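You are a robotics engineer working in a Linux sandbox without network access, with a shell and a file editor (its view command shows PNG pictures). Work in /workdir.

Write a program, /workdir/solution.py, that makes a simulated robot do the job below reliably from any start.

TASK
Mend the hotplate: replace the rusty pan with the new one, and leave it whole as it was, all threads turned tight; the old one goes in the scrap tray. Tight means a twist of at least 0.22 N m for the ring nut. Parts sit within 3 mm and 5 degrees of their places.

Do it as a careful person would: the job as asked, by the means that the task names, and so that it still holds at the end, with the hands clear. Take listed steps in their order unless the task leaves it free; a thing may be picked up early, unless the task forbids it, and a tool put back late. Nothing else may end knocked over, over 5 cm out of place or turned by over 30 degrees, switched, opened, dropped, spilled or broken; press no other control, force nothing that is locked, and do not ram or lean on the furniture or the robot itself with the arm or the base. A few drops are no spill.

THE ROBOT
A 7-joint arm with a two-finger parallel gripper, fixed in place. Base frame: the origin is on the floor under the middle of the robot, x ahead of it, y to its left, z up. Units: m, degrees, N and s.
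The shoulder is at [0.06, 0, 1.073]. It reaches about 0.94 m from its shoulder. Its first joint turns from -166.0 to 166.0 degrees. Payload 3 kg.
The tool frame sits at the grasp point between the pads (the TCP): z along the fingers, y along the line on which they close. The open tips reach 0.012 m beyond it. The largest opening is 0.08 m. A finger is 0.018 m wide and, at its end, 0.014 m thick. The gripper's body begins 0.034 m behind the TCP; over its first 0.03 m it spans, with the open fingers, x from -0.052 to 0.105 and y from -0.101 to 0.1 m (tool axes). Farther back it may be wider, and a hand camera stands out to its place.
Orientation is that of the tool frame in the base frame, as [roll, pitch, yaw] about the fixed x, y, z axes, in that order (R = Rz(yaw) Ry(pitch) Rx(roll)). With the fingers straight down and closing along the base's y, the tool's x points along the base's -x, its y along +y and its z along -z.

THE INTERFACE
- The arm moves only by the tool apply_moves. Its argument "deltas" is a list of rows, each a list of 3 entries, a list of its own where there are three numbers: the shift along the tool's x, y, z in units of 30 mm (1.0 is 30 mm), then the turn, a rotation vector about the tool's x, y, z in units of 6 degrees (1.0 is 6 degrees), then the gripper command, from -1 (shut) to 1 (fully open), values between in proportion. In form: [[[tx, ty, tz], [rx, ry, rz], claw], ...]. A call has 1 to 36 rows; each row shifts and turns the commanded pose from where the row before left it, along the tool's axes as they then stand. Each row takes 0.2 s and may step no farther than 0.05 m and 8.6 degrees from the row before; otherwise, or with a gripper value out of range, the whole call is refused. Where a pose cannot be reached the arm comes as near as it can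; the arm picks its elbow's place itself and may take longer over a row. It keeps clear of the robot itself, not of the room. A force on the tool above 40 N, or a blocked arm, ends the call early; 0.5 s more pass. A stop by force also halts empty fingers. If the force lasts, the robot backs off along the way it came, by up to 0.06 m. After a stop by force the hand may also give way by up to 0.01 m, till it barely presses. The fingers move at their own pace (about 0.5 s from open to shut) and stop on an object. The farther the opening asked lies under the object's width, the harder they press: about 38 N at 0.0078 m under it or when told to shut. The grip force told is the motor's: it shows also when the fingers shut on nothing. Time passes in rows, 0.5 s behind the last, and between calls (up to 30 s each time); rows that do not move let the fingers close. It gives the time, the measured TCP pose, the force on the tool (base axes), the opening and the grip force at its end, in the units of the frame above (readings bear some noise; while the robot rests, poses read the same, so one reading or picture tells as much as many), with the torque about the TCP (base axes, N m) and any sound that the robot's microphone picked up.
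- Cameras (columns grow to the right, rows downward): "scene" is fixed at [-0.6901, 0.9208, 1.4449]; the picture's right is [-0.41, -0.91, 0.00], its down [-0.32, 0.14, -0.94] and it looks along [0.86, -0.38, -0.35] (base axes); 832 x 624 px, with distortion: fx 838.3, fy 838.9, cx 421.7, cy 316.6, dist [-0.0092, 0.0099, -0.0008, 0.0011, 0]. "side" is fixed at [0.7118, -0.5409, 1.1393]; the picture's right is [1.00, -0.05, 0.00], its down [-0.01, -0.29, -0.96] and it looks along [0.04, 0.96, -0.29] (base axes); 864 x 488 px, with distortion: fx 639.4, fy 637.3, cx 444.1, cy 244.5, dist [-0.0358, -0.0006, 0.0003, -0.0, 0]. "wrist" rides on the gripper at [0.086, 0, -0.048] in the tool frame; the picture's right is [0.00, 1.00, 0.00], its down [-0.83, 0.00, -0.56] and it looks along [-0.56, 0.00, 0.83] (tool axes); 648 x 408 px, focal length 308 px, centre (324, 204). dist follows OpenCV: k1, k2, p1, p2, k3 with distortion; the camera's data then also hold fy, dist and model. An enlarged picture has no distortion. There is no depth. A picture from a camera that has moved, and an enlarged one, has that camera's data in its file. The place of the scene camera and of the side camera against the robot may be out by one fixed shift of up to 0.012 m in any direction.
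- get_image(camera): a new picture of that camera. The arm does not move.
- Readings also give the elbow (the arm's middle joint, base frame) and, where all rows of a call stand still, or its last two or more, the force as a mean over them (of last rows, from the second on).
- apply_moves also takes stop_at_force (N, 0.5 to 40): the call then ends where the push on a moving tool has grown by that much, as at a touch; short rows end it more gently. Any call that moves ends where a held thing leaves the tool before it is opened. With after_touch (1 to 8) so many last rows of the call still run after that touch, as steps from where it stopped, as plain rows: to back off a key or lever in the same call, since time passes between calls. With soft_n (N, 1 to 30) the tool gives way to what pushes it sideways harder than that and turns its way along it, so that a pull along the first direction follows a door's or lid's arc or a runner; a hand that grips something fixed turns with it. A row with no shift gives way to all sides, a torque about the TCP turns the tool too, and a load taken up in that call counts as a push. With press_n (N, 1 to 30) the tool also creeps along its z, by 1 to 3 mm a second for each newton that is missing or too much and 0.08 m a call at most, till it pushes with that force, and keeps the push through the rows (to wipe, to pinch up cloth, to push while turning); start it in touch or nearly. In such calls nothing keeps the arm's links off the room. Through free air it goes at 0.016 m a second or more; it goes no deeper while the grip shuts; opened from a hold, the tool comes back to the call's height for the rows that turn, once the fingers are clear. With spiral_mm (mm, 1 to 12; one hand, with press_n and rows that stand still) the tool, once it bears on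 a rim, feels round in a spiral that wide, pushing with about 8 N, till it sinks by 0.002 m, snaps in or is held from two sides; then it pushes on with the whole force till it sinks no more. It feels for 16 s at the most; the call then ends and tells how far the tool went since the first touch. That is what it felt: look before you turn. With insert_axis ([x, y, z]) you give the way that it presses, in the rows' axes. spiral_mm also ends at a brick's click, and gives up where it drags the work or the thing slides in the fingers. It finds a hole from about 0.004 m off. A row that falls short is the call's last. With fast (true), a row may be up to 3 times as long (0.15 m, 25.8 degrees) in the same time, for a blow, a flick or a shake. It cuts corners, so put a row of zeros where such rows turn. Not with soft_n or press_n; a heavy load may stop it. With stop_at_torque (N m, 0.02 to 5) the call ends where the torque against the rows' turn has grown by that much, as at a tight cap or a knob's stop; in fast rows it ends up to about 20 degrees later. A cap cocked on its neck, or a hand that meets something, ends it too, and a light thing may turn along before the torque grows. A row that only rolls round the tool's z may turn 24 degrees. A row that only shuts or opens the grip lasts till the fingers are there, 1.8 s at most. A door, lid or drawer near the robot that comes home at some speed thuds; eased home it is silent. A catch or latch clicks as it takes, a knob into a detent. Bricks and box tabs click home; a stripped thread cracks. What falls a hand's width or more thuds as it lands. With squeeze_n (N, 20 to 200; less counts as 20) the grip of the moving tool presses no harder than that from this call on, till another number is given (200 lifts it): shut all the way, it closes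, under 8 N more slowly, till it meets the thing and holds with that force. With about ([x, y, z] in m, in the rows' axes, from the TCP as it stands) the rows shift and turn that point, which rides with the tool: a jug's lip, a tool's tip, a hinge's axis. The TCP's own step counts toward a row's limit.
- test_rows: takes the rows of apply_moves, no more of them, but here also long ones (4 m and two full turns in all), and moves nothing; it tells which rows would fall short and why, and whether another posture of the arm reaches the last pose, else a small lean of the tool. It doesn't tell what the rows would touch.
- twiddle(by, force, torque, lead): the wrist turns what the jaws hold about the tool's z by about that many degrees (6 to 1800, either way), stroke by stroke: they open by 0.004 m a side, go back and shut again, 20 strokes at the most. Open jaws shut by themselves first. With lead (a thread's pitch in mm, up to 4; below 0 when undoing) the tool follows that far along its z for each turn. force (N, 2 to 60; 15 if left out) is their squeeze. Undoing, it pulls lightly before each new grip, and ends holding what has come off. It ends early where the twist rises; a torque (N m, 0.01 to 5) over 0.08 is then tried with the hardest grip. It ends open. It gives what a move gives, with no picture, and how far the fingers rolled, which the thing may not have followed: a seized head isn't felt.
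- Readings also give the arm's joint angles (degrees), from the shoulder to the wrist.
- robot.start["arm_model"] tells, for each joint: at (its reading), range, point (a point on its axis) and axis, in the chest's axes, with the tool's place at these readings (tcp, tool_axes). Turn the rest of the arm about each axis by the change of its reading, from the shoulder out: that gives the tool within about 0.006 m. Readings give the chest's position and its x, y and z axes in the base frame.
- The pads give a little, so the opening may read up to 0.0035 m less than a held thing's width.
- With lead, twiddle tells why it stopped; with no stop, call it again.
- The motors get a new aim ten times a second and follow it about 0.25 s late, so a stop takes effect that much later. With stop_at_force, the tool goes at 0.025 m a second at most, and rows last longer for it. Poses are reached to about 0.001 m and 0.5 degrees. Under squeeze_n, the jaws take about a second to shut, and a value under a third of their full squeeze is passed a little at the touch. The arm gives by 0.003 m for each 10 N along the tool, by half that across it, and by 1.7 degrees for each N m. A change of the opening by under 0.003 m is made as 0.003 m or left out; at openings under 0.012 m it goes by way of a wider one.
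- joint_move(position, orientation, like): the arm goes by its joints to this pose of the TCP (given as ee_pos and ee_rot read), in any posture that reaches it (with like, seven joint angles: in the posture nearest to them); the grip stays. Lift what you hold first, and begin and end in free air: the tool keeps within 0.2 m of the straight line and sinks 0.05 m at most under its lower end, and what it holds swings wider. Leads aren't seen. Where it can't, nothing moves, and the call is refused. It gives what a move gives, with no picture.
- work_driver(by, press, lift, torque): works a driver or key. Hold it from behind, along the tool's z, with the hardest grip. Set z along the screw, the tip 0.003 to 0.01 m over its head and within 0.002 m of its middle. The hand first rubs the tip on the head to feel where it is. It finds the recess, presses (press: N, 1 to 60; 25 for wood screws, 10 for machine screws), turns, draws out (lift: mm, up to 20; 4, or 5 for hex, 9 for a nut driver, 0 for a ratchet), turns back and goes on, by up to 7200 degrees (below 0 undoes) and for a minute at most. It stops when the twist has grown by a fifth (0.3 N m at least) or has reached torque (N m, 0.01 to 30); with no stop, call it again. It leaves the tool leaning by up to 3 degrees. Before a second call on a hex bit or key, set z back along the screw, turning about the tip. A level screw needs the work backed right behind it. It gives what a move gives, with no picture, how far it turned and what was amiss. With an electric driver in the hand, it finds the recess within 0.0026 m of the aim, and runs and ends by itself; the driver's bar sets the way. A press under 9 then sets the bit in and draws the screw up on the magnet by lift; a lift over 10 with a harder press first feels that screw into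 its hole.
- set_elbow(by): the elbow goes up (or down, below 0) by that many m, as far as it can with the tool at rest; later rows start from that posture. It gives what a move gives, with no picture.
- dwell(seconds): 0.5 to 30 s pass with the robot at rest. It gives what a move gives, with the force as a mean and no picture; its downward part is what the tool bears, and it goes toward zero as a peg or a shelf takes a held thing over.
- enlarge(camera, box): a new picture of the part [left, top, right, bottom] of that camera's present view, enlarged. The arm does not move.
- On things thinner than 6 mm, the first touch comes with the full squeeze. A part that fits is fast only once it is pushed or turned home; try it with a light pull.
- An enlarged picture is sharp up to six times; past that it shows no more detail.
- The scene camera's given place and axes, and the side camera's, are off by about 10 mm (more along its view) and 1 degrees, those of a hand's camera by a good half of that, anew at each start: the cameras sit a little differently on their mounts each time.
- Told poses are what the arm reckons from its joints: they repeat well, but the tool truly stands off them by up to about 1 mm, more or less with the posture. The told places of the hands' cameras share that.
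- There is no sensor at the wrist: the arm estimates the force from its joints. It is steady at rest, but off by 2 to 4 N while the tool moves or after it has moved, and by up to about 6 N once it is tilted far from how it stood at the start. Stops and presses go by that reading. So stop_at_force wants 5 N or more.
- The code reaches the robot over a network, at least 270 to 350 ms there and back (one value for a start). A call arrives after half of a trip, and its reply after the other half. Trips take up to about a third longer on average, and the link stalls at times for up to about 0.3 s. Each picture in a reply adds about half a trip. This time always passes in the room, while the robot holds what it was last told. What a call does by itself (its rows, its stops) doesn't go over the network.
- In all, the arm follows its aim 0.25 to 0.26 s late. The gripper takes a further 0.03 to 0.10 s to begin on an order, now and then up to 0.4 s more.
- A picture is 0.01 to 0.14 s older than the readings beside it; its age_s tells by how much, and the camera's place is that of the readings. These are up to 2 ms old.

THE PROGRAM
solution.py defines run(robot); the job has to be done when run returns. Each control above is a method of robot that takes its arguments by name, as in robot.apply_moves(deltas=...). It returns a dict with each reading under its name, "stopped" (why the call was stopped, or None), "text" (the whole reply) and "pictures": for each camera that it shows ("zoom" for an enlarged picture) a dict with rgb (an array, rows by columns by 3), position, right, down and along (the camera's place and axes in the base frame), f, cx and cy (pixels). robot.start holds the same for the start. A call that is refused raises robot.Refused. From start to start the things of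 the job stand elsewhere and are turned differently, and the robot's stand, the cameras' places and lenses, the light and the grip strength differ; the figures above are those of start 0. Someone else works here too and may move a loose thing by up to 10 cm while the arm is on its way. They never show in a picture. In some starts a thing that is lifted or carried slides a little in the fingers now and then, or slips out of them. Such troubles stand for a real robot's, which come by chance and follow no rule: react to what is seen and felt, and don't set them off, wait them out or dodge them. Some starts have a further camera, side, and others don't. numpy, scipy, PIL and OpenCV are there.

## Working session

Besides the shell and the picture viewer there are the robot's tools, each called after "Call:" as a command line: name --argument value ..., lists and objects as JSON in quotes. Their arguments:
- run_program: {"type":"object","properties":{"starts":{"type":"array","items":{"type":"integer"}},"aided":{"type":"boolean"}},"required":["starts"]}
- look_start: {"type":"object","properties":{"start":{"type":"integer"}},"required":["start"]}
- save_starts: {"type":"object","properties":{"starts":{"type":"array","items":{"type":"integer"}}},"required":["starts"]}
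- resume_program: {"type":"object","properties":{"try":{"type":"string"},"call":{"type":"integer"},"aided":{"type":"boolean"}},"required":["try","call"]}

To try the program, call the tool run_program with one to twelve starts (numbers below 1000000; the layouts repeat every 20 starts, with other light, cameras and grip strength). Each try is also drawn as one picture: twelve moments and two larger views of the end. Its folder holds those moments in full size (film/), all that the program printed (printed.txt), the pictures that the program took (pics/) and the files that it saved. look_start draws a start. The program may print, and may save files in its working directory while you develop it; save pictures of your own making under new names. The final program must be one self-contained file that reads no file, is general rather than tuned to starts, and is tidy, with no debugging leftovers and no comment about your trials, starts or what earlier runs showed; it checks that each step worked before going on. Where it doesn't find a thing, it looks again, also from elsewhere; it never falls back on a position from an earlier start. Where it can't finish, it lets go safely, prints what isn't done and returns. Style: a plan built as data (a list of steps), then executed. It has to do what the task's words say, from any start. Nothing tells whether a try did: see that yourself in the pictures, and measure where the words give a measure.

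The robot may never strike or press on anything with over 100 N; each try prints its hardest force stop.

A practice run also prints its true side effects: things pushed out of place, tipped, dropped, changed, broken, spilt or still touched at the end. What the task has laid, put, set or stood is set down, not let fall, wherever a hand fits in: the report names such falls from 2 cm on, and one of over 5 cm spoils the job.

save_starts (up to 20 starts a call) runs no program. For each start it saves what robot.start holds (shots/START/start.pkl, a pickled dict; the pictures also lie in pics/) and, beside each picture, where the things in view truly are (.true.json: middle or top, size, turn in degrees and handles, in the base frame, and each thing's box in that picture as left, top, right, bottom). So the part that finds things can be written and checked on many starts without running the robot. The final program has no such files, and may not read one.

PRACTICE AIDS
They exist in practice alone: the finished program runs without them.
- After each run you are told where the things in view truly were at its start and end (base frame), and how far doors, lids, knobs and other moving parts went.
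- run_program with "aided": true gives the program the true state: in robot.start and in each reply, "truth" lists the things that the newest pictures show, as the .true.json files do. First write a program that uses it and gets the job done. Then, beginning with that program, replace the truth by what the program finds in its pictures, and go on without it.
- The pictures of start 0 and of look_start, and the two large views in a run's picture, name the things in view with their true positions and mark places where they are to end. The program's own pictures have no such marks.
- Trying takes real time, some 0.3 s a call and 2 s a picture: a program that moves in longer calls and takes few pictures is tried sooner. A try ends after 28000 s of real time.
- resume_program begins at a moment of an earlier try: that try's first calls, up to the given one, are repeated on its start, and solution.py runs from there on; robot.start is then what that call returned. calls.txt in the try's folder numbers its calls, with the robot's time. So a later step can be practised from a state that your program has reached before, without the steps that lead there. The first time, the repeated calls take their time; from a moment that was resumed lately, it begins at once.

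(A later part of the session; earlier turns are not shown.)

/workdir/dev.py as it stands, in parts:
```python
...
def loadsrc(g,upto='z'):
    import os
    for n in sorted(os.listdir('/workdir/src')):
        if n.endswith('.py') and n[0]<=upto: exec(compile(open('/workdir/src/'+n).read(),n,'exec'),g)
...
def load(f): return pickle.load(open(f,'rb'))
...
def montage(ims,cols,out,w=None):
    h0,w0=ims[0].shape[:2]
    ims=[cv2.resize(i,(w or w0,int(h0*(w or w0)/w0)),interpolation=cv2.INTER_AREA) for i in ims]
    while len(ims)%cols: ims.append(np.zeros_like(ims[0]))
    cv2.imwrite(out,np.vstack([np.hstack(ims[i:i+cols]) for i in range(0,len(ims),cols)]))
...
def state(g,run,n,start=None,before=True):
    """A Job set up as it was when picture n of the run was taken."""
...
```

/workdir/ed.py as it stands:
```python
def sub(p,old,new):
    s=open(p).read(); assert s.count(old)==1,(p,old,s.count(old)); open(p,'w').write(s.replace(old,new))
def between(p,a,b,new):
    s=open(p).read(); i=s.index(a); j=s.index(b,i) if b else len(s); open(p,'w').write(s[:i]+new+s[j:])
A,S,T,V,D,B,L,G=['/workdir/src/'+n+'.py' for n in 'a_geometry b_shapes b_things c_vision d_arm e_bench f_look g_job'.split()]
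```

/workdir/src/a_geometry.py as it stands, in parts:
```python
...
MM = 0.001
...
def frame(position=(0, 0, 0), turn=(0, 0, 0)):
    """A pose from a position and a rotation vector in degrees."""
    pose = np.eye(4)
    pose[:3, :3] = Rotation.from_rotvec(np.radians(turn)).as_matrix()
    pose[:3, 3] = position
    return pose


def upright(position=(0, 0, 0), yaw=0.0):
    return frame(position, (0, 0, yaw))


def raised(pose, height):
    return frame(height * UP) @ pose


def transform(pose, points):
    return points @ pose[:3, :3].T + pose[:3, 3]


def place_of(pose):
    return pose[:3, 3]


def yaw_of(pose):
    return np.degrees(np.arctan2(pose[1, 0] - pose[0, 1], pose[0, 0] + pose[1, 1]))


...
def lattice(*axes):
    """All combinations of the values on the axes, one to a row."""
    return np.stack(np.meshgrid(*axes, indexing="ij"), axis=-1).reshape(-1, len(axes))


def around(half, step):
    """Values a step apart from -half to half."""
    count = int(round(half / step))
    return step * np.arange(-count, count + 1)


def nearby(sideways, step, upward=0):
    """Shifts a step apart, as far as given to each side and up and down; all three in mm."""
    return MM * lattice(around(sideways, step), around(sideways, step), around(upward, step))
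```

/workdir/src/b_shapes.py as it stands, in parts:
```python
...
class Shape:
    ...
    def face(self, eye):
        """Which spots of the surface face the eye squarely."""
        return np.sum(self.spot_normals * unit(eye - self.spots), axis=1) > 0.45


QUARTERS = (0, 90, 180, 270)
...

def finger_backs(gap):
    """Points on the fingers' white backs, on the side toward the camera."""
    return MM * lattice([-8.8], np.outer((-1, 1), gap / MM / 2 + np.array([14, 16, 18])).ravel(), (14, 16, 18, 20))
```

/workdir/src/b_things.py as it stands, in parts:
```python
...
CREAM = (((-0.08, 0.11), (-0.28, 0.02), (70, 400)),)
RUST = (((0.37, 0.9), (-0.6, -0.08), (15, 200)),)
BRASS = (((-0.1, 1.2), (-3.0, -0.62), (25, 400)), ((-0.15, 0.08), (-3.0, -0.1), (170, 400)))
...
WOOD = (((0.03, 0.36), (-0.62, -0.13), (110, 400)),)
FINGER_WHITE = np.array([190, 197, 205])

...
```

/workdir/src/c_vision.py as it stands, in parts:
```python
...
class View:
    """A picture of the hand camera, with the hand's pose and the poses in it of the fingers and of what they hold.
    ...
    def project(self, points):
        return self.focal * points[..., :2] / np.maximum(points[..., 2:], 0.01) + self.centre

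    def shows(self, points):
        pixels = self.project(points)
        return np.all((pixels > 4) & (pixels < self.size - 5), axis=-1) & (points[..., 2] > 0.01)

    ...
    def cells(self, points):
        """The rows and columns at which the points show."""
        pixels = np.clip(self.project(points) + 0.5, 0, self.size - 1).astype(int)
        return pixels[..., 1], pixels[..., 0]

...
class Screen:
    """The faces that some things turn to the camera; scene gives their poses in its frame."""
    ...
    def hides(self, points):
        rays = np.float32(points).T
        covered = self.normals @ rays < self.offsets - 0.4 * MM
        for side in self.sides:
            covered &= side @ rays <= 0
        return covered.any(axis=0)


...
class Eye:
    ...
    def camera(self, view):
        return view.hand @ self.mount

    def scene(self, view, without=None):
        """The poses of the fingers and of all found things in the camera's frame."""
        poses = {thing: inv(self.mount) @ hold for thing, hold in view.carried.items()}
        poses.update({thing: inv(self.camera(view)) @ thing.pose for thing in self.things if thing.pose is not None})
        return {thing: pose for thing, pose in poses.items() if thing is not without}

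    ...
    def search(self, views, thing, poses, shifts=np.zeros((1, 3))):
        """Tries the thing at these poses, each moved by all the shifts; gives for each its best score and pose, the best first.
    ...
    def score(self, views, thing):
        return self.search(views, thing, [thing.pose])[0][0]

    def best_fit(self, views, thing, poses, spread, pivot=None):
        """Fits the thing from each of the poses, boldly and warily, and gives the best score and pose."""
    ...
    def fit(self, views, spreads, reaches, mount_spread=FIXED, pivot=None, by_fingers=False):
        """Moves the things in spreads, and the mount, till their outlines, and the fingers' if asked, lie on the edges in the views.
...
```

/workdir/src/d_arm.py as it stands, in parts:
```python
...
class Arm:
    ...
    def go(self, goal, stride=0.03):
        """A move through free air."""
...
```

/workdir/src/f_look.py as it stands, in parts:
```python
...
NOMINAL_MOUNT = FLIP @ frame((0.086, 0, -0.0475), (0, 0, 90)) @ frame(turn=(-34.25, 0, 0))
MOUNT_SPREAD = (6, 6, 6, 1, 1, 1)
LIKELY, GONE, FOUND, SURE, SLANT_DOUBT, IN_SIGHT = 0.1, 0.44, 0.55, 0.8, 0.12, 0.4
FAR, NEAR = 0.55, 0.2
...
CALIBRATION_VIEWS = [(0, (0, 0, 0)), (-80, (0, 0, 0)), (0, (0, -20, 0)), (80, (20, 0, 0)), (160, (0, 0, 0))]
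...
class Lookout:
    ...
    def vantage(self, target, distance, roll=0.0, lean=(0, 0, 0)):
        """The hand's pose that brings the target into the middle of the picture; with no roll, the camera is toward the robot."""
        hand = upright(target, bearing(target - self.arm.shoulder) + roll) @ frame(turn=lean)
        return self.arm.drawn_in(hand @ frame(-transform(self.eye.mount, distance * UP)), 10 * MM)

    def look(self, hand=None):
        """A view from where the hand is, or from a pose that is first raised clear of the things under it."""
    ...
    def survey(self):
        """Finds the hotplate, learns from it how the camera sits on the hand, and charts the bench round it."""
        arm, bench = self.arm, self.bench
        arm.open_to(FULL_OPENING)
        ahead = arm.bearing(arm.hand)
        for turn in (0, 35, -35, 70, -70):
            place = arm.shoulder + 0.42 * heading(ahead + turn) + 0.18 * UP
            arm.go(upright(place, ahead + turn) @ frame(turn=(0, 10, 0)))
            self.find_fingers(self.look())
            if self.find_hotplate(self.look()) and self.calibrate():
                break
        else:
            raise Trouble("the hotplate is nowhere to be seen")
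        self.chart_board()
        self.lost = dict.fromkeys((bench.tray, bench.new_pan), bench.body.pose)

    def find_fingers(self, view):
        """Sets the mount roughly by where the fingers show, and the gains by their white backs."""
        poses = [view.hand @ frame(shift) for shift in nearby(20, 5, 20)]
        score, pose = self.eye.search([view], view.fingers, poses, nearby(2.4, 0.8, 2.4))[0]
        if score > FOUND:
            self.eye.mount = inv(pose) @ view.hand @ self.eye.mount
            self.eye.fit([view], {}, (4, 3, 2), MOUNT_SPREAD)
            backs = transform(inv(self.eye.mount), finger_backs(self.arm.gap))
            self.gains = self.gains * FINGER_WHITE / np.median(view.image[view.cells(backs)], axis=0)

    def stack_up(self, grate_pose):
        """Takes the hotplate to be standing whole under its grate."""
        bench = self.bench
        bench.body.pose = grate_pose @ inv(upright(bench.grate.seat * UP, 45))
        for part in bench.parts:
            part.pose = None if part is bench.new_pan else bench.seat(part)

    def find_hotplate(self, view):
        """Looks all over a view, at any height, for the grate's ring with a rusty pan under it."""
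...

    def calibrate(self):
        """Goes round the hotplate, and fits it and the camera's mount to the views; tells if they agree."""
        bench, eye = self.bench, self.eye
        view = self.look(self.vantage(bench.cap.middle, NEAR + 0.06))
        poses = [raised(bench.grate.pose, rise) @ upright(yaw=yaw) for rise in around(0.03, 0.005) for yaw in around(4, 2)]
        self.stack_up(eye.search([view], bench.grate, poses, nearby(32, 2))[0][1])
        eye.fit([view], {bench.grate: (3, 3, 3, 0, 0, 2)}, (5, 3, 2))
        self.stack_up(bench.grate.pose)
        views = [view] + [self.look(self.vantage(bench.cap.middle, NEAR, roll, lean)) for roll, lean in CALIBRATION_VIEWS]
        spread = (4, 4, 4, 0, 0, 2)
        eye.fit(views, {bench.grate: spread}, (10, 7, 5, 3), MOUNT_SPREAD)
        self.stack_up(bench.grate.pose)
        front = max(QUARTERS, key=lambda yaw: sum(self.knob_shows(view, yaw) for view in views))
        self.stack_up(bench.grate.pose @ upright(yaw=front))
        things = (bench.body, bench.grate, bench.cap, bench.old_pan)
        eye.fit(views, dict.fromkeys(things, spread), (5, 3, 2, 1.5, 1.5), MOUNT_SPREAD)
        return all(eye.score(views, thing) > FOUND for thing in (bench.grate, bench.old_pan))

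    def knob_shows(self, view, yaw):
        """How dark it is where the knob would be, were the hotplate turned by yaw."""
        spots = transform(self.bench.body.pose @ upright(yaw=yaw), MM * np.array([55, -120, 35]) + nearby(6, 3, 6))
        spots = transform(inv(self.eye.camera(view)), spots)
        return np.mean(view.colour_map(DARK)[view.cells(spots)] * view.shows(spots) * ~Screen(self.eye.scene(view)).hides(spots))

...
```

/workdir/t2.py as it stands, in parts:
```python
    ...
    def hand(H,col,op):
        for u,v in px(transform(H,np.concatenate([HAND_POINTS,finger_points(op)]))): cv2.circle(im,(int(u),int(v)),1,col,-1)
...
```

```bash
cd /workdir; export OMP_NUM_THREADS=1 OPENBLAS_NUM_THREADS=1; cat > t22.py <<'E'
from dev import *
import os
loadsrc(globals())
np.set_printoptions(precision=1,suppress=True,linewidth=200)
def M(J): return np.r_[(place_of(J.eye.mount)-place_of(NOMINAL_MOUNT))/MM]
for run in sys.argv[1:]:
    first=3
    if '276' in run: first=6
    views=[]
    for n in range(first,first+6):
        J0,d,N=state(globals(),run,n); views.append(J0.view)
        if n==first+1: J=J0; D=d
    b=J.bench; eye=J.eye
    if os.environ.get('NOM'): eye.mount=NOMINAL_MOUNT
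    T=[t for t in [d['truth'].get('pot grate')] if t]
    def E(): return (b.grate.middle-np.array(T[0]['centre']))/MM if T else None
    out=[run[5:],'fing',M(J)]
    t=time.time()
    def sight(view):
        poses = [raised(b.grate.pose, rise) @ upright(yaw=yaw) for rise in around(0.03, 0.005) for yaw in around(4, 2)]
        return eye.best_fit([view], b.grate, [eye.search([view], b.grate, poses, nearby(32, 2))[0][1]], (3, 3, 3, 0, 0, 2))
    seen=[sight(v) for v in views]
    A=np.concatenate([np.hstack([np.eye(3),-v.hand[:3,:3]]) for v in views]); y=np.concatenate([place_of(p) for s,p in seen])
    x=np.linalg.lstsq(A,y,rcond=None)[0]
    eye.mount=frame(x[3:])@eye.mount; J.stack_up(upright(x[:3],yaw_of(b.grate.pose)))
    out+=['lsq',M(J),E(),'res %.1f min %.2f'%(abs(A@x-y).max()/MM,min(s for s,p in seen))]
    spread = (4, 4, 4, 0, 0, 2)
    eye.fit(views, {b.grate: spread}, (7, 5, 3,3), MOUNT_SPREAD)
    J.stack_up(b.grate.pose)
    out+=['grate',M(J)]
    front = max(QUARTERS, key=lambda yaw: sum(J.knob_shows(view, yaw) for view in views))
    J.stack_up(b.grate.pose @ upright(yaw=front))
    things = (b.body, b.grate, b.cap, b.old_pan)
    eye.fit(views, dict.fromkeys(things, spread), (5,4, 3, 2, 1.5, 1.5), MOUNT_SPREAD,by_fingers=True)
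    out+=['fin',M(J),E(),'%.0fs'%(time.time()-t),'%.2f'%eye.score(views,b.grate)]
    print(*out,flush=True)
E
(NOM=1 python t22.py runs/033_* > /tmp/o1 2>&1 &  NOM=1 python t22.py runs/038_* > /tmp/o2 2>&1; wait); cat /tmp/o1 /tmp/o2
```

```text
033_start100 fing [0. 0. 0.] lsq [ 4.9 -5.3  2.5] [ 0.3  0.  -0.7] res 3.5 min 0.91 grate [ 4.4 -3.3  2.1] fin [ 4.5 -3.2  2. ] [ 0.2 -0.2 -0.4] 3s 0.92
033_start101 fing [0. 0. 0.] lsq [6.6 4.8 1. ] [-0.2  0.2 -0.6] res 1.2 min 0.93 grate [7.4 4.6 1.6] fin [7.4 4.5 1.8] [-0.4  0.2 -0.6] 3s 0.95
033_start102 fing [0. 0. 0.] lsq [ 0.4 -0.3  5. ] [ 0.1 -0.  -1. ] res 3.2 min 0.89 grate [ 0.4 -0.5  4.7] fin [ 0.6 -0.4  4.8] [-0.3 -0.2 -0.6] 3s 0.92
033_start103 fing [0. 0. 0.] lsq [ 1.3  3.5 -1.4] [0.4 0.3 0.1] res 4.0 min 0.91 grate [3.5 1.7 1.1] fin [3.6 1.7 1.2] [0.2 0.3 0.1] 3s 0.94
033_start104 fing [0. 0. 0.] lsq [ 2.4 -2.6 -0.4] [-0.3  1.2  1.7] res 3.3 min 0.88 grate [ 0.3 -4.8 -3.7] fin [ 0.2 -4.6 -3.4] [-0.6  1.2  0. ] 3s 0.90
033_start105 fing [0. 0. 0.] lsq [-4.5  7.6 14.5] [ 0.6 -0.7 -0.4] res 5.4 min 0.92 grate [-5.4  7.7 12.8] fin [-5.3  7.7 12.8] [ 0.3 -0.7 -0.4] 3s 0.93
033_start107 fing [0. 0. 0.] lsq [-4.1  3.5  0.3] [0.3 0.4 0.6] res 1.6 min 0.92 grate [-3.   1.7  0.9] fin [-3.2  1.6  1.7] [0.  0.4 0.8] 3s 0.93
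033_start109 fing [0. 0. 0.] lsq [-5.6 -0.7 12.6] [ 0.8 -0.7 -1. ] res 2.3 min 0.90 grate [-4.5 -1.1 13.3] fin [-4.6 -1.2 13.4] [ 0.5 -0.5 -0.7] 3s 0.92
033_start110 fing [0. 0. 0.] lsq [-4.  -6.   1.4] [-0.2  0.8 -0. ] res 3.9 min 0.92 grate [-5.2 -5.9 -0.1] fin [-5.3 -6.1 -0.3] [-0.4  0.7 -0.3] 3s 0.93
033_start111 fing [0. 0. 0.] lsq [-0.7  3.5 -3.7] [ 0.6 -0.6 -0.6] res 1.5 min 0.93 grate [ 0.5  2.5 -2.7] fin [ 0.6  2.4 -1.8] [ 0.4 -0.5  0.1] 3s 0.94
033_start114 fing [0. 0. 0.] lsq [-5.5  2.3  2.9] [-0.6  0.8  1.8] res 2.1 min 0.89 grate [-6.9  1.6  1.7] fin [-7.2  1.3  1.3] [-0.5  1.   0.2] 3s 0.89
033_start115 fing [0. 0. 0.] lsq [-3.7 -3.4  2.5] [ 1.1 -0.1 -0.5] res 7.8 min 0.89 grate [-3.9 -3.   1. ] fin [-4.1 -2.7  1.2] [ 0.5 -0.  -0.5] 3s 0.89
038_start202 fing [0. 0. 0.] lsq [-5.  -1.5 -1.2] [-0.2  0.1 -0.1] res 0.5 min 0.88 grate [-4.4 -0.2 -0.8] fin [-4.4  0.5 -0.4] [-0.1  0.1 -0.4] 3s 0.90
038_start217 fing [0. 0. 0.] lsq [-6.1  2.   4.4] [ 0.1 -0.5 -0.2] res 0.3 min 0.91 grate [-6.   2.4  4.6] fin [-5.9  2.2  4.8] [ 0.1 -0.5 -0. ] 3s 0.93
038_start227 fing [0. 0. 0.] lsq [ 1.  -0.9  1.5] [ 0.3 -0.3 -0.4] res 0.2 min 0.91 grate [ 0.8 -1.   1.4] fin [ 0.9 -1.2  1.8] [ 0.4 -0.3 -0.2] 3s 0.93
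038_start233 fing [0. 0. 0.] lsq [1.  0.4 7.4] [-0.4  0.6 -0.8] res 0.6 min 0.92 grate [2.  2.9 8.2] fin [2.  3.3 8.4] [-0.3  0.5 -0.6] 3s 0.94
038_start240 fing [0. 0. 0.] lsq [-9.   3.6  3.1] [-0.3 -0.1 -1.3] res 0.3 min 0.93 grate [-9.3  2.4  2.9] fin [-9.2  2.4  3.8] [-0.2 -0.2 -0.6] 3s 0.94
038_start258 fing [0. 0. 0.] lsq [ 0.2 -0.5 -0.1] [-1.2 -0.2 -0.7] res 0.4 min 0.92 grate [ 0.2  0.3 -0.1] fin [0.3 0.5 0.2] [-1.1 -0.2 -0.6] 3s 0.94
038_start261 fing [0. 0. 0.] lsq [-4.3  4.1  6.1] [-0.5 -0.4  0.2] res 0.2 min 0.92 grate [-4.8  2.9  5.5] fin [-4.6  2.7  5.3] [-0.5 -0.3 -0.4] 3s 0.94
038_start276 fing [0. 0. 0.] lsq [ 1.1 -2.2  2.7] [0.8 0.2 0.5] res 0.9 min 0.92 grate [-1.1 -1.6  0.8] fin [-1.3 -1.   1.5] [0.7 0.3 0.6] 3s 0.92
```

```bash
cd /workdir; export OMP_NUM_THREADS=1 OPENBLAS_NUM_THREADS=1; cat > t23.py <<'E'
from dev import *
import os
loadsrc(globals())
np.set_printoptions(precision=0,suppress=True,linewidth=200)
R=[]
for run in sys.argv[1:]:
    first=6 if '276' in run else 3
    J,d,N=state(globals(),run,first+8); b=J.bench; mount=J.eye.mount
    if '240' in run: mount=frame(MM*np.array([4.3,2.3,-3.1]))@mount
    if '101' in run: mount=frame(MM*np.array([3.6,2.5,-2.3]))@mount
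    W=[];C=[]
    for n in [1,*range(first,first+8)]:
        d=load('%s/v%03d.pkl'%(run,n)); d['rgb']=cv2.imread('%s/v%03d.png'%(run,n))[:,:,::-1]
        v=View(d,d['hand'],d['gap'])
        W.append(np.median(v.image[v.cells(transform(inv(mount),finger_backs(d['gap'])))],axis=0))
    cam=v.hand@mount
    p=transform(inv(cam)@b.board.pose,lattice(around(.34,.01),around(.15,.01),[.012])); p=p[v.shows(p)]
    c=v.image[v.cells(p)]; c=c[(c[:,0]>c[:,2]*1.15)&(c[:,0]<c[:,1]*1.4)]; wood=np.median(c,axis=0)
    R.append([W[0],np.median(W[1:7],axis=0),wood])
    print(run[5:],*R[-1])
R=np.log(np.array(R)); np.set_printoptions(precision=3)
f=lambda x:np.column_stack([x[:,0]-x[:,1],x[:,2]-x[:,1],x[:,1]])
print('raw',f(R[:,2]).std(0),'first',f(R[:,2]-R[:,0]).std(0),'median',f(R[:,2]-R[:,1]).std(0), np.exp(R[:,0].mean(0)),np.exp(R[:,1].mean(0)))
E
python t23.py runs/033_* runs/038_*
```

```text
033_start100 [204. 209. 217.] [197. 204. 213.] [211. 185. 137.]
033_start101 [238. 243. 246.] [251. 253. 254.] [253. 219. 155.]
033_start102 [171. 184. 192.] [153. 166. 171.] [142. 121.  83.]
033_start103 [215. 218. 223.] [197. 199. 201.] [182. 157. 119.]
033_start104 [163. 176. 186.] [178. 183. 188.] [177. 150. 108.]
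033_start105 [208. 214. 224.] [197. 203. 213.] [191. 165. 124.]
033_start107 [171. 181. 194.] [174. 182. 193.] [160. 139. 101.]
033_start109 [211. 216. 225.] [193. 198. 207.] [200. 173. 131.]
033_start110 [220. 221. 221.] [201. 200. 198.] [189. 158. 111.]
033_start111 [202. 207. 215.] [180. 186. 196.] [190. 164. 128.]
033_start114 [158. 167. 177.] [187. 190. 196.] [169. 141. 101.]
033_start115 [160. 171. 185.] [179. 183. 194.] [186. 154. 113.]
038_start202 [184. 187. 193.] [204. 208. 216.] [222. 195. 153.]
038_start217 [162. 172. 182.] [140. 147. 154.] [146. 124.  89.]
038_start227 [156. 167. 176.] [139. 150. 157.] [140. 122.  89.]
038_start233 [166. 192. 211.] [174. 192. 208.] [159. 144. 111.]
038_start240 [255. 255. 255.] [243. 254. 254.] [238. 216. 172.]
038_start258 [242. 229. 227.] [229. 215. 213.] [218. 178. 131.]
038_start261 [207. 218. 225.] [223. 228. 237.] [203. 175. 129.]
038_start276 [174. 179. 233.] [177. 175. 221.] [186. 155. 140.]
raw [0.026 0.057 0.165] first [0.039 0.046 0.103] median [0.026 0.039 0.068] [191.043 198.674 209.129] [188.58  193.947 202.495]
```

```bash
cd /workdir; export OMP_NUM_THREADS=1 OPENBLAS_NUM_THREADS=1; cat > t24.py <<'E'
from dev import *
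import os
ims=[load(f)['pictures']['wrist']['rgb'] for f in sorted(glob.glob('shots/*/start.pkl'))]
print(len(ims),set(i.shape for i in ims))
a=np.float32([cv2.GaussianBlur(i,(0,0),1) for i in ims])
w=(a.min(3)>95)&(np.log((a[...,0]+10)/(a[...,2]+10))<0.16)
m=w.mean(0)
print(m.max(),(m>0.97).sum())
cv2.imwrite('/tmp/a.png',np.hstack([np.uint8(np.median(a,0))[:,:,::-1],cv2.applyColorMap(np.uint8(255*m**3),cv2.COLORMAP_JET)]))
E
python t24.py
```

```text
100 {(408, 648, 3)}
0.99 85
```

View /tmp/a.png

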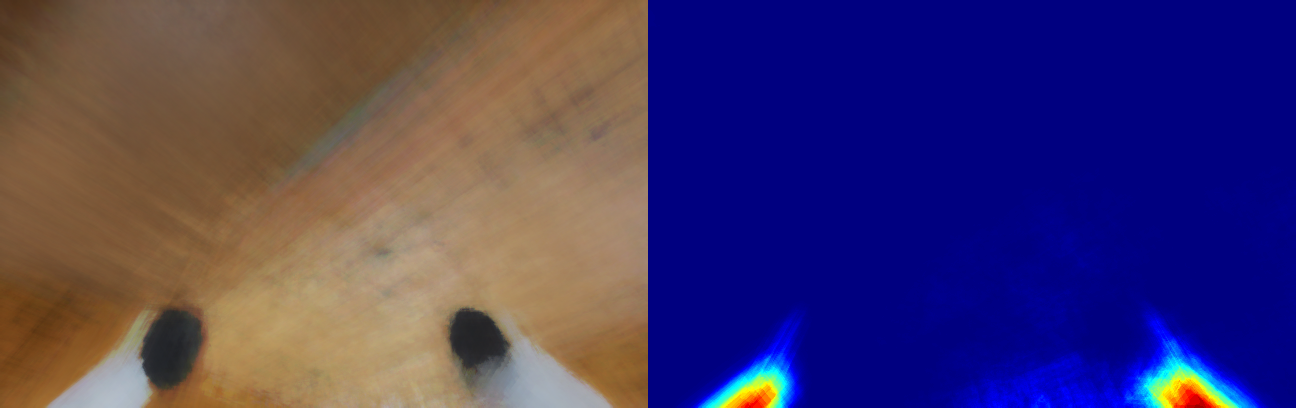

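```bash
cd /workdir; export OMP_NUM_THREADS=1 OPENBLAS_NUM_THREADS=1; cat > t25.py <<'E'
from dev import *
import os
loadsrc(globals())
np.set_printoptions(precision=0,suppress=True,linewidth=200)
def backs(gap): return MM * lattice([-8.8], np.outer((-1, 1), gap / MM / 2 + np.arange(10, 25, 2)).ravel(), np.arange(14, 25, 2))
def white(views,mount):
    c=np.concatenate([v.image[v.cells(transform(inv(mount),backs(0.08)))] for v in views])
    return np.median(c[c[:,2]>=np.median(c[:,2])],axis=0)
R=[]
for run in sys.argv[1:]:
    first=6 if '276' in run else 3
    J,d,N=state(globals(),run,first+8); b=J.bench; mount=J.eye.mount
    if '240' in run: mount=frame(MM*np.array([4.3,2.3,-3.1]))@mount
    if '101' in run: mount=frame(MM*np.array([3.6,2.5,-2.3]))@mount
    V=[]
    for n in [1,*range(first,first+8)]:
        d=load('%s/v%03d.pkl'%(run,n)); d['rgb']=cv2.imread('%s/v%03d.png'%(run,n))[:,:,::-1]
        v=View(d,d['hand'],d['gap']); V.append(v)
    cam=v.hand@mount
    p=transform(inv(cam)@b.board.pose,lattice(around(.34,.01),around(.15,.01),[.012])); p=p[v.shows(p)]
    c=v.image[v.cells(p)]; c=c[(c[:,0]>c[:,2]*1.15)&(c[:,0]<c[:,1]*1.4)]; wood=np.median(c,axis=0)
    R.append([white(V[:1],NOMINAL_MOUNT),white(V[1:7],mount),wood,np.median(V[0].image[v.cells(transform(inv(mount),finger_backs(d['gap'])))],axis=0)])
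    print(run[5:],*R[-1])
print(v.project(transform(inv(NOMINAL_MOUNT),backs(.08)))[::7].T)
R=np.log(np.array(R)); np.set_printoptions(precision=3)
f=lambda x:np.column_stack([x[:,0]-x[:,1],x[:,2]-x[:,1],x[:,1]])
print('raw',f(R[:,2]).std(0),'first',f(R[:,2]-R[:,0]).std(0),'median',f(R[:,2]-R[:,1]).std(0), np.exp(R.mean(0)))
W=[]
for f_ in sorted(glob.glob('shots/*/start.pkl')):
    v=View(load(f_)['pictures']['wrist'],np.eye(4),.08); W.append(white([v],NOMINAL_MOUNT))
W=np.array(W); print(np.percentile(f(np.log(W)),[0,2,10,50,90,98,100],axis=0), np.percentile(W[:,1],[0,2,10,50,90,98,100]))
E
python t25.py runs/033_* runs/038_*
```

```text
033_start100 [222. 226. 229.] [203. 209. 218.] [211. 185. 137.] [204. 209. 217.]
033_start101 [236. 237. 239.] [254. 254. 254.] [253. 219. 155.] [238. 243. 246.]
033_start102 [176. 187. 194.] [164. 171. 176.] [142. 121.  83.] [171. 184. 192.]
033_start103 [218. 221. 225.] [199. 201. 204.] [182. 157. 119.] [215. 218. 223.]
033_start104 [188. 201. 211.] [191. 197. 201.] [177. 150. 108.] [163. 176. 186.]
033_start105 [195. 207. 221.] [210. 214. 222.] [191. 165. 124.] [208. 214. 224.]
033_start107 [150. 161. 176.] [174. 181. 193.] [160. 139. 101.] [171. 181. 194.]
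033_start109 [201. 213. 224.] [203. 207. 216.] [200. 173. 131.] [211. 216. 225.]
033_start110 [219. 220. 220.] [204. 203. 201.] [189. 158. 111.] [220. 221. 221.]
033_start111 [205. 210. 218.] [193. 198. 205.] [190. 164. 128.] [202. 207. 215.]
033_start114 [166. 174. 177.] [195. 197. 203.] [169. 141. 101.] [158. 167. 177.]
033_start115 [159. 170. 184.] [200. 201. 208.] [186. 154. 113.] [160. 171. 185.]
038_start202 [196. 198. 199.] [212. 217. 223.] [222. 195. 153.] [184. 187. 193.]
038_start217 [165. 179. 191.] [152. 160. 167.] [146. 124.  89.] [162. 172. 182.]
038_start227 [160. 170. 179.] [146. 156. 163.] [140. 122.  89.] [156. 167. 176.]
038_start233 [222. 246. 254.] [182. 203. 219.] [159. 144. 111.] [166. 192. 211.]
038_start240 [228. 219. 209.] [242. 254. 254.] [238. 216. 172.] [255. 255. 255.]
038_start258 [243. 230. 228.] [233. 218. 215.] [218. 178. 131.] [242. 229. 227.]
038_start261 [218. 221. 220.] [234. 240. 247.] [203. 175. 129.] [207. 218. 225.]
038_start276 [177. 183. 238.] [190. 186. 235.] [186. 155. 140.] [174. 179. 233.]
[[108.  94.  79.  64.  47.  30.  47. 545. 560. 575. 591. 608. 592. 607.]
 [398. 408. 418. 429. 440. 452. 398. 408. 418. 429. 440. 452. 398. 408.]]
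raw [0.026 0.057 0.165] first [0.045 0.055 0.13 ] median [0.022 0.039 0.069] [[195.217 202.204 210.54 ]
 [197.155 201.708 209.697]
 [185.611 159.594 119.11 ]
 [191.043 198.674 209.129]]
[[-0.117 -0.814  4.69 ]
 [-0.105 -0.755  4.719]
 [-0.083  0.001  5.042]
 [-0.029  0.042  5.221]
 [ 0.028  0.075  5.392]
 [ 0.379  0.095  5.473]
 [ 0.439  0.21   5.538]] [108.806 112.07  154.711 185.157 219.683 238.133 254.051]
```

```bash
cd /workdir; export OMP_NUM_THREADS=1 OPENBLAS_NUM_THREADS=1; sed -i 's/np.arange(10, 25, 2)).ravel(), np.arange(14, 25, 2))/np.arange(8, 21, 2)).ravel(), np.arange(12, 21, 2))/; s/np.median(c\[:,2\])\]/np.percentile(c[:,2],70)]/' t25.py; python t25.py runs/033_* runs/038_* | tail -14
```

```text
038_start276 [214. 208. 254.] [195. 191. 240.] [186. 155. 140.] [174. 179. 233.]
[[121. 103.  82.  82.  61. 527. 545. 566. 566. 587.]
 [389. 408. 429. 398. 418. 389. 408. 429. 398. 418.]]
raw [0.026 0.057 0.165] first [0.034 0.042 0.117] median [0.027 0.043 0.074] [[209.003 215.142 223.703]
 [205.363 210.801 219.504]
 [185.611 159.594 119.11 ]
 [191.043 198.674 209.129]]
[[-0.121 -0.75   4.86 ]
 [-0.114 -0.004  4.997]
 [-0.089  0.009  5.138]
 [-0.044  0.047  5.261]
 [-0.002  0.078  5.422]
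 [ 0.037  0.098  5.505]
 [ 0.372  0.26   5.539]] [129.077 148.025 170.426 192.725 226.316 245.956 254.43 ]
```

```bash
cd /workdir; export OMP_NUM_THREADS=1 OPENBLAS_NUM_THREADS=1; cat > t26.py <<'E'
from dev import *
loadsrc(globals())
np.set_printoptions(precision=2,suppress=True,linewidth=200)
def backs(gap): return MM * lattice([-8.8], np.outer((-1, 1), gap / MM / 2 + np.arange(8, 21, 2)).ravel(), np.arange(12, 21, 2))
def white(views,mount):
    c=np.concatenate([v.image[v.cells(transform(inv(mount),backs(0.08)))] for v in views])
    return np.median(c[c[:,2]>=np.percentile(c[:,2],70)],axis=0)
W=[]
for f_ in sorted(glob.glob('shots/*/start.pkl')):
    p=load(f_)['pictures']['wrist']; v=View(p,np.eye(4),.08); w=white([v],NOMINAL_MOUNT); W.append((w[2]/w[0],f_,p['rgb']))
W.sort(key=lambda w:w[0]); print([w[:2] for w in W[:4]])
montage([w[2][:,:,::-1] for w in W[:2]],2,'/tmp/a.png')
for run in sorted(glob.glob('runs/038_*')):
    first=6 if '276' in run else 3
    J,d,N=state(globals(),run,first+6); b=J.bench
    out=[]
    for gains in (d['gains'],1,(1.12,1,.88),(.88,1,1.12)):
        V=[]
        for n in range(first,first+6):
            e=load('%s/v%03d.pkl'%(run,n)); e['rgb']=cv2.imread('%s/v%03d.png'%(run,n))[:,:,::-1]
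            V.append(View(e,e['hand'],e['gap'],gains=np.array(gains)))
        out.append(np.array([J.eye.score(V,t) for t in (b.grate,b.old_pan)]))
    print(run,*out)
E
python t26.py
```

```text
[(np.float32(0.32576743), 'shots/220/start.pkl'), (np.float32(0.8786815), 'shots/251/start.pkl'), (np.float32(0.9610242), 'shots/208/start.pkl'), (np.float32(0.9726837), 'shots/258/start.pkl')]
runs/038_start202 [0.9 0.9] [0.9 0.9] [0.9 0.9] [0.9  0.63]
runs/038_start217 [0.93 0.91] [0.93 0.9 ] [0.93 0.9 ] [0.93 0.9 ]
runs/038_start227 [0.93 0.91] [0.92 0.91] [0.92 0.91] [0.92 0.75]
runs/038_start233 [0.94 0.91] [0.94 0.91] [0.94 0.91] [0.93 0.  ]
runs/038_start240 [0.69 0.66] [0.69 0.7 ] [0.69 0.7 ] [0.68 0.02]
runs/038_start258 [0.94 0.9 ] [0.94 0.91] [0.94 0.91] [0.94 0.91]
runs/038_start261 [0.94 0.92] [0.95 0.92] [0.95 0.92] [0.94 0.87]
runs/038_start276 [0.92 0.9 ] [0.92 0.88] [0.92 0.91] [0.2 0. ]
```

View /tmp/a.png

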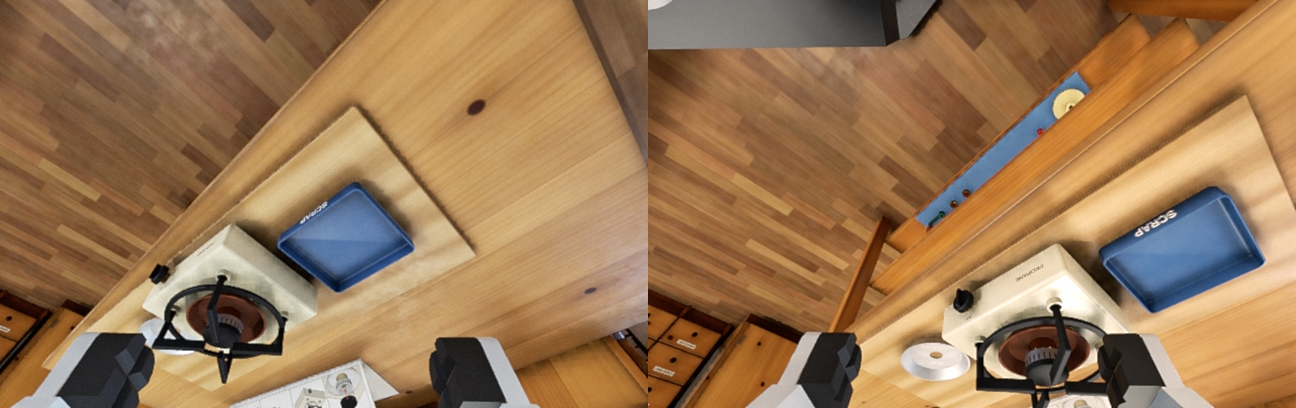

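```bash
cd /workdir; export OMP_NUM_THREADS=1 OPENBLAS_NUM_THREADS=1; cat > t27.py <<'E'
from dev import *
loadsrc(globals())
np.set_printoptions(precision=2,suppress=True,linewidth=200)
def backs(gap):
    return MM * np.array([(-8.8, side * (gap / MM / 2 + y + max(z - 8, 0) / 3), z) for side in (-1, 1) for y in (11, 12, 13) for z in range(-4, 21, 2)])
R=[]
for run in sorted(glob.glob('runs/03[38]_*')):
    first=6 if '276' in run else 3
    J,d,N=state(globals(),run,first+6); b=J.bench;mount=J.eye.mount
    if '240' in run: mount=frame(MM*np.array([4.3,2.3,-3.1]))@mount
    if '101' in run: mount=frame(MM*np.array([3.6,2.5,-2.3]))@mount
    J.eye.mount=mount
    V=[];C=[]
    for n in range(first,first+8):
        e=load('%s/v%03d.pkl'%(run,n)); e['rgb']=cv2.imread('%s/v%03d.png'%(run,n))[:,:,::-1]
        v=View(e,e['hand'],e['gap']);V.append(v)
        if n<first+6:
            t=b.old_pan; at=inv(J.eye.camera(v))@t.pose; sp=transform(at,t.shape.spots[t.shape.face(place_of(inv(at)))]); sp=sp[v.shows(sp)]; sp=sp[~Screen(J.eye.scene(v,t)).hides(sp)]
            C.append(v.image[v.cells(sp)])
    c=np.log(np.concatenate(C)+10)
    p=transform(inv(mount),backs(.08)); p=p[v.shows(p)]
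    w=np.median(np.concatenate([v.image[v.cells(p)] for v in V[:6]]),axis=0)
    cam=v.hand@mount
    p=transform(inv(cam)@b.board.pose,lattice(around(.34,.01),around(.15,.01),[.012])); p=p[v.shows(p)]
    cc=v.image[v.cells(p)]; cc=cc[(cc[:,0]>cc[:,2]*1.15)&(cc[:,0]<cc[:,1]*1.4)]; wood=np.median(cc,axis=0)
    R.append([w,wood])
    print(run[5:],'r/g',np.percentile(c[:,0]-c[:,1],[20,50,80]),'b/g',np.percentile(c[:,2]-c[:,1],[20,50,80]),w.round())
R=np.log(np.array(R)); np.set_printoptions(precision=3)
f=lambda x:np.column_stack([x[:,0]-x[:,1],x[:,2]-x[:,1],x[:,1]])
print('raw',f(R[:,1]).std(0),'median',f(R[:,1]-R[:,0]).std(0), np.exp(R.mean(0)))
E
python t27.py
```

```text
Traceback (most recent call last):
  File "/workdir/t27.py", line 24, in <module>
    p=transform(inv(cam)@b.board.pose,lattice(around(.34,.01),around(.15,.01),[.012])); p=p[v.shows(p)]
                ~~~~~~~~^~~~~~~~~~~~~
ValueError: matmul: Input operand 1 does not have enough dimensions (has 0, gufunc core with signature (n?,k),(k,m?)->(n?,m?) requires 1)
```

```bash
cd /workdir; export OMP_NUM_THREADS=1 OPENBLAS_NUM_THREADS=1; sed -i 's/run,first+6); b=J.bench/run,first+8); b=J.bench/' t27.py; python t27.py
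```

```text
033_start100 r/g [0.44 0.48 0.52] b/g [-0.34 -0.3  -0.25] [204. 207. 212.]
033_start101 r/g [0.47 0.51 0.55] b/g [-0.36 -0.31 -0.25] [254. 254. 254.]
033_start102 r/g [0.45 0.49 0.53] b/g [-0.42 -0.36 -0.3 ] [163. 170. 173.]
033_start103 r/g [0.45 0.49 0.53] b/g [-0.3  -0.26 -0.22] [196. 199. 202.]
033_start104 r/g [0.45 0.48 0.51] b/g [-0.34 -0.29 -0.25] [190. 195. 201.]
033_start105 r/g [0.45 0.49 0.53] b/g [-0.31 -0.26 -0.22] [209. 214. 223.]
033_start107 r/g [0.43 0.47 0.52] b/g [-0.31 -0.26 -0.22] [179. 187. 198.]
033_start109 r/g [0.44 0.48 0.52] b/g [-0.3  -0.26 -0.21] [196. 201. 208.]
033_start110 r/g [0.48 0.51 0.56] b/g [-0.39 -0.34 -0.3 ] [201. 201. 199.]
033_start111 r/g [0.44 0.48 0.51] b/g [-0.25 -0.21 -0.18] [191. 196. 207.]
033_start114 r/g [0.46 0.5  0.55] b/g [-0.31 -0.27 -0.22] [192. 196. 201.]
033_start115 r/g [0.48 0.51 0.55] b/g [-0.3  -0.25 -0.22] [193. 195. 204.]
038_start202 r/g [0.42 0.46 0.5 ] b/g [-0.27 -0.23 -0.19] [214. 217. 226.]
038_start217 r/g [0.45 0.5  0.54] b/g [-0.36 -0.31 -0.26] [148. 155. 160.]
038_start227 r/g [0.41 0.46 0.51] b/g [-0.34 -0.28 -0.22] [147. 157. 165.]
038_start233 r/g [0.36 0.39 0.43] b/g [-0.24 -0.2  -0.16] [172. 191. 206.]
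038_start240 r/g [0.35 0.43 0.47] b/g [-0.24 -0.2  -0.14] [248. 254. 254.]
038_start258 r/g [0.54 0.57 0.61] b/g [-0.34 -0.3  -0.26] [231. 217. 215.]
038_start261 r/g [0.45 0.48 0.52] b/g [-0.34 -0.29 -0.25] [229. 234. 242.]
038_start276 r/g [0.49 0.53 0.57] b/g [-0.12 -0.08 -0.04] [190. 186. 233.]
raw [0.026 0.057 0.165] median [0.025 0.037 0.066] [[195.371 199.681 207.708]
 [185.611 159.594 119.11 ]]
```

```bash
cd /workdir; export OMP_NUM_THREADS=1 OPENBLAS_NUM_THREADS=1; rm -rf old/src_038; cp -r src old/src_038; python - <<'E'
from ed import *
between(S,'def finger_backs(gap):',None,'''def finger_backs(gap):
    """Points on the fingers' white backs, on the side toward the camera."""
    return MM * np.array([(-8.8, side * (gap / MM / 2 + y + max(z - 8, 0) / 3), z)
                          for side in (-1, 1) for y in (11, 12, 13) for z in range(-4, 21, 2)])
''')
sub(T,"FINGER_WHITE = np.array([190, 197, 205])","FINGER_WHITE = np.array([194, 198, 204])")
sub(T,"RUST = (((0.37, 0.9), (-0.6, -0.08), (15, 200)),)","RUST = (((0.37, 0.9), (-0.6, 0.0), (15, 200)),)")
sub(L,'''            self.find_fingers(self.look())
            if self.find_hotplate(self.look()) and self.calibrate():
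''','''            if self.home_in() and self.calibrate():
''')
between(L,'    def find_fingers(self, view):','    def stack_up(','''    def home_in(self):
        """Looks for the hotplate from afar, and tells if two views from different sides agree on where it is."""
        last = None
        for roll in (45, -15, 45, -15):
            if not self.find_hotplate(self.look()):
                break
            middle = self.bench.grate.middle
            if last is not None and norm(middle - last) < 30 * MM:
                return True
            self.arm.go(self.vantage(middle, FAR, roll))
            last = middle
        return False

''')
between(L,'    def calibrate(self):','    def knob_shows(','''    def sight_grate(self, view):
        """The best score and pose for the grate in a close view, within a few centimetres of where it was."""
        eye, grate = self.eye, self.bench.grate
        poses = [raised(grate.pose, rise) @ upright(yaw=yaw) for rise in around(0.035, 0.005) for yaw in around(6, 2)]
        return eye.best_fit([view], grate, [eye.search([view], grate, poses, nearby(32, 2))[0][1]], (3, 3, 3, 0, 0, 2))

    def calibrate(self):
        """Goes round the hotplate, and fits it and the camera's mount to the views; tells if they agree."""
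        bench, eye = self.bench, self.eye
        views = [self.look(self.vantage(bench.cap.middle, NEAR + 0.08))]
        score, pose = self.sight_grate(views[0])
        if score < FOUND:
            return False
        self.stack_up(pose)
        views += [self.look(self.vantage(bench.cap.middle, NEAR, roll, lean)) for roll, lean in CALIBRATION_VIEWS]
        seen = np.concatenate([place_of(self.sight_grate(view)[1]) for view in views])
        slopes = np.concatenate([np.hstack([np.eye(3), -view.hand[:3, :3]]) for view in views])
        place, shift = np.linalg.lstsq(slopes, seen, rcond=None)[0].reshape(2, 3)
        mount, eye.mount, spread = eye.mount, frame(shift) @ eye.mount, (4, 4, 4, 0, 0, 2)
        self.stack_up(upright(place, yaw_of(pose)))
        eye.fit(views, {bench.grate: spread}, (7, 5, 3, 3), MOUNT_SPREAD)
        self.stack_up(bench.grate.pose)
        front = max(QUARTERS, key=lambda yaw: sum(self.knob_shows(view, yaw) for view in views))
        self.stack_up(bench.grate.pose @ upright(yaw=front))
        things = (bench.body, bench.grate, bench.cap, bench.old_pan)
        eye.fit(views, dict.fromkeys(things, spread), (5, 4, 3, 2, 1.5, 1.5), MOUNT_SPREAD, by_fingers=True)
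        if eye.score(views, bench.grate) < SURE:
            eye.mount = mount
            return False
        backs = transform(inv(eye.mount), finger_backs(self.arm.gap))
        self.gains = self.gains * FINGER_WHITE / np.median([view.image[view.cells(backs[view.shows(backs)])] for view in views], axis=(0, 1))
        return True

''')
E
grep -n "nearby(20\|fingers" src/f_look.py | head -20
```

```text
151:        eye.fit(views, dict.fromkeys(things, spread), (5, 4, 3, 2, 1.5, 1.5), MOUNT_SPREAD, by_fingers=True)
325:        """Measures how the held part sits in the fingers, and tells if it is to be seen there."""
```

```bash
cd /workdir; ls runs/038_start240 | grep -v '^v[0-9]' ; for r in runs/033_* runs/038_*; do echo $r $(grep -c "slipped\|leaves\|left the" $r/log.txt) $(grep TROUBLE $r/log.txt | cut -c19-70 | head -4 | tr '\n' '|'); done; grep -n -B6 -A6 "stop.*left\|stop.*slip" runs/038_start240/log.txt | cut -c1-170 | head -40
```

```text
calls.txt
film
film.png
log.txt
pics
printed.txt
solution.py
runs/033_start100 1 follow the new pan is not where it should be|take the pot grate did not come up with the fingers|
runs/033_start101 2 line_up the arm was stopped on its way|take the pot grate did not come up with the fingers|
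runs/033_start102 1 line_up the arm was stopped on its way|
runs/033_start103 0
runs/033_start104 0 follow the flame crown is not where it should be|
runs/033_start105 0
runs/033_start107 2 take the ring nut did not come up with the fingers|take the flame crown did not come up with the finger|line_up the arm was stopped on its way|
runs/033_start109 1 take the ring nut did not come up with the fingers|
runs/033_start110 0
runs/033_start111 0
runs/033_start114 0 take the burner cap did not come up with the fingers|
runs/033_start115 0 put the ring nut does not go down into its place|take the burner cap did not come up with the fingers|
runs/038_start202 0 take the flame crown did not come up with the finger|
runs/038_start217 1 line_up the arm was stopped on its way|
runs/038_start227 2 put the new pan does not go down into its place|line_up the arm was stopped on its way|line_up the arm was stopped on its way|
runs/038_start233 2 line_up the arm was stopped on its way|line_up the arm was stopped on its way|follow the flame crown is not where it should be|
runs/038_start240 2 line_up the arm was stopped on its way|take_stock the flame crown is nowhere to be seen|take_stock the flame crown is nowhere to be seen|take_stock the flame crown is nowhere to be seen|
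runs/038_start258 0
runs/038_start261 0
runs/038_start276 0 look the arm was stopped on its way|
25- 211.2   v25 glance tray 0.97/1.00 hotplate 0.72/0.95 grate 0.97/1.00 cap 0.98/0.78 crown 0.95/0.92 nut 0.00/0.14 pan 0.95/0.83 pan 0.86/1.00
26- 211.2 STEP[101] set_aside flame crown
27- 219.3   v26 follow hotplate score 0.76 shown 0.89 at [666.5 306.8 781.3] tilt 0.0 ERR [ -2.5  -3.2 -11.7]
28- 219.3   v26 follow flame crown score 0.92 shown 0.92 at [667. 306. 842.] tilt 0.0 ERR [-4. -4.  3.]
29- 224.6   gripped at tilt 0 roll -1 off [-0.1  0.1  0.2]
30- 228.6   taken gap 53.6 force 34.1
31: 231.8   stop[110] apply_moves stopped in row 11: the held thing left the tool; the [-0.2 -0.6  0.5] gap 0.0
32- 231.8 TROUBLE in line_up the arm was stopped on its way
33- 233.1   heard thud, thud
34- 233.1   v26 LOSE flame crown
35- 252.9      slanted 0.17 at [396.9 765.7 760.4] tilt 85.7 ERR [-847.1 2868.7  733.4]
36- 252.9   v29 examine flame crown False flat 0.00 at [396.9 765.7 760.4] tilt 85.7 ERR [-847.1 2868.7  733.4] cpu 2
37- 269.6      slanted 0.41 at [505.2 567.2 767.9] tilt 69.1 ERR [-738.8 2670.2  740.9]
--
160-1593.5      slanted 0.39 at [473.9 708.3 759.2] tilt 80.0 ERR [-770.1 2811.3  732.2]
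161-1593.5   v175 examine flame crown False flat 0.00 at [473.9 708.3 759.2] tilt 80.0 ERR [-770.1 2811.3  732.2] cpu 2
162-1610.3      slanted 0.57 at [204.6 675.4 760.8] tilt 68.6 ERR [-1039.4  2778.4   733.8]
163-1610.3   v177 examine flame crown False flat 0.28 at [204.6 675.4 760.8] tilt 68.6 ERR [-1039.4  2778.4   733.8] cpu 2
164-1641.0      slanted 0.42 at [463.1 676.9 764.6] tilt 90.4 ERR [-780.9 2779.9  737.6]
165-1641.0   v180 examine flame crown False flat 0.00 at [463.1 676.9 764.6] tilt 90.4 ERR [-780.9 2779.9  737.6] cpu 2
166:1648.2   stop[607] apply_moves stopped in row 11: the held thing left the tool; the [-1.7  1.6 -0.4] gap 0.0
167-1648.2 TROUBLE in look the arm was stopped on its way
168-1649.5   v180 LOSE burner cap
169-1669.3      slanted 0.45 at [432.1 567.3 753.5] tilt 61.7 ERR [-811.9 2670.3  726.5]
170-1669.3   v183 examine flame crown False flat 0.30 at [432.1 567.3 753.5] tilt 61.7 ERR [-811.9 2670.3  726.5] cpu 3
171-1686.3      slanted 0.28 at [326.7 629.  756.2] tilt 87.8 ERR [-917.3 2732.   729.2]
172-1686.3   v185 examine flame crown False flat 0.00 at [326.7 629.  756.2] tilt 87.8 ERR [-917.3 2732.   729.2] cpu 2
```

```bash
cd /workdir; python - <<'E'
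import glob,re
for f in sorted(glob.glob('runs/0[23]*/log.txt')):
    if 'DROP' in open(f).read(): continue
    last=None
    for l in open(f):
        t=float(l.split()[0]) if re.match(r'\s*\d',l) else 0
        if 'STEP' in l: step=l.split(']')[1].strip()
        if 'gripped' in l: last=t
        if 'left the tool' in l or 'did not come up' in l or 'slipped out' in l: print(f[5:-8],step,'%.1f'%(t-(last or 0)),l[7:75].strip())
E
sed -n 100,112p runs/038_start240/calls.txt | cut -c1-200
```

```text
100 211.2 s dwell
101 211.6 s get_image
102 214.3 s apply_moves
103 217.9 s apply_moves
104 219.3 s dwell
105 219.8 s get_image
106 222.8 s apply_moves
107 224.6 s apply_moves
108 226.3 s apply_moves
109 228.6 s apply_moves
110 231.8 s apply_moves
111 233.1 s dwell
112 234.6 s apply_movesTraceback (most recent call last):
  File "<stdin>", line 7, in <module>
IndexError: list index out of range
```

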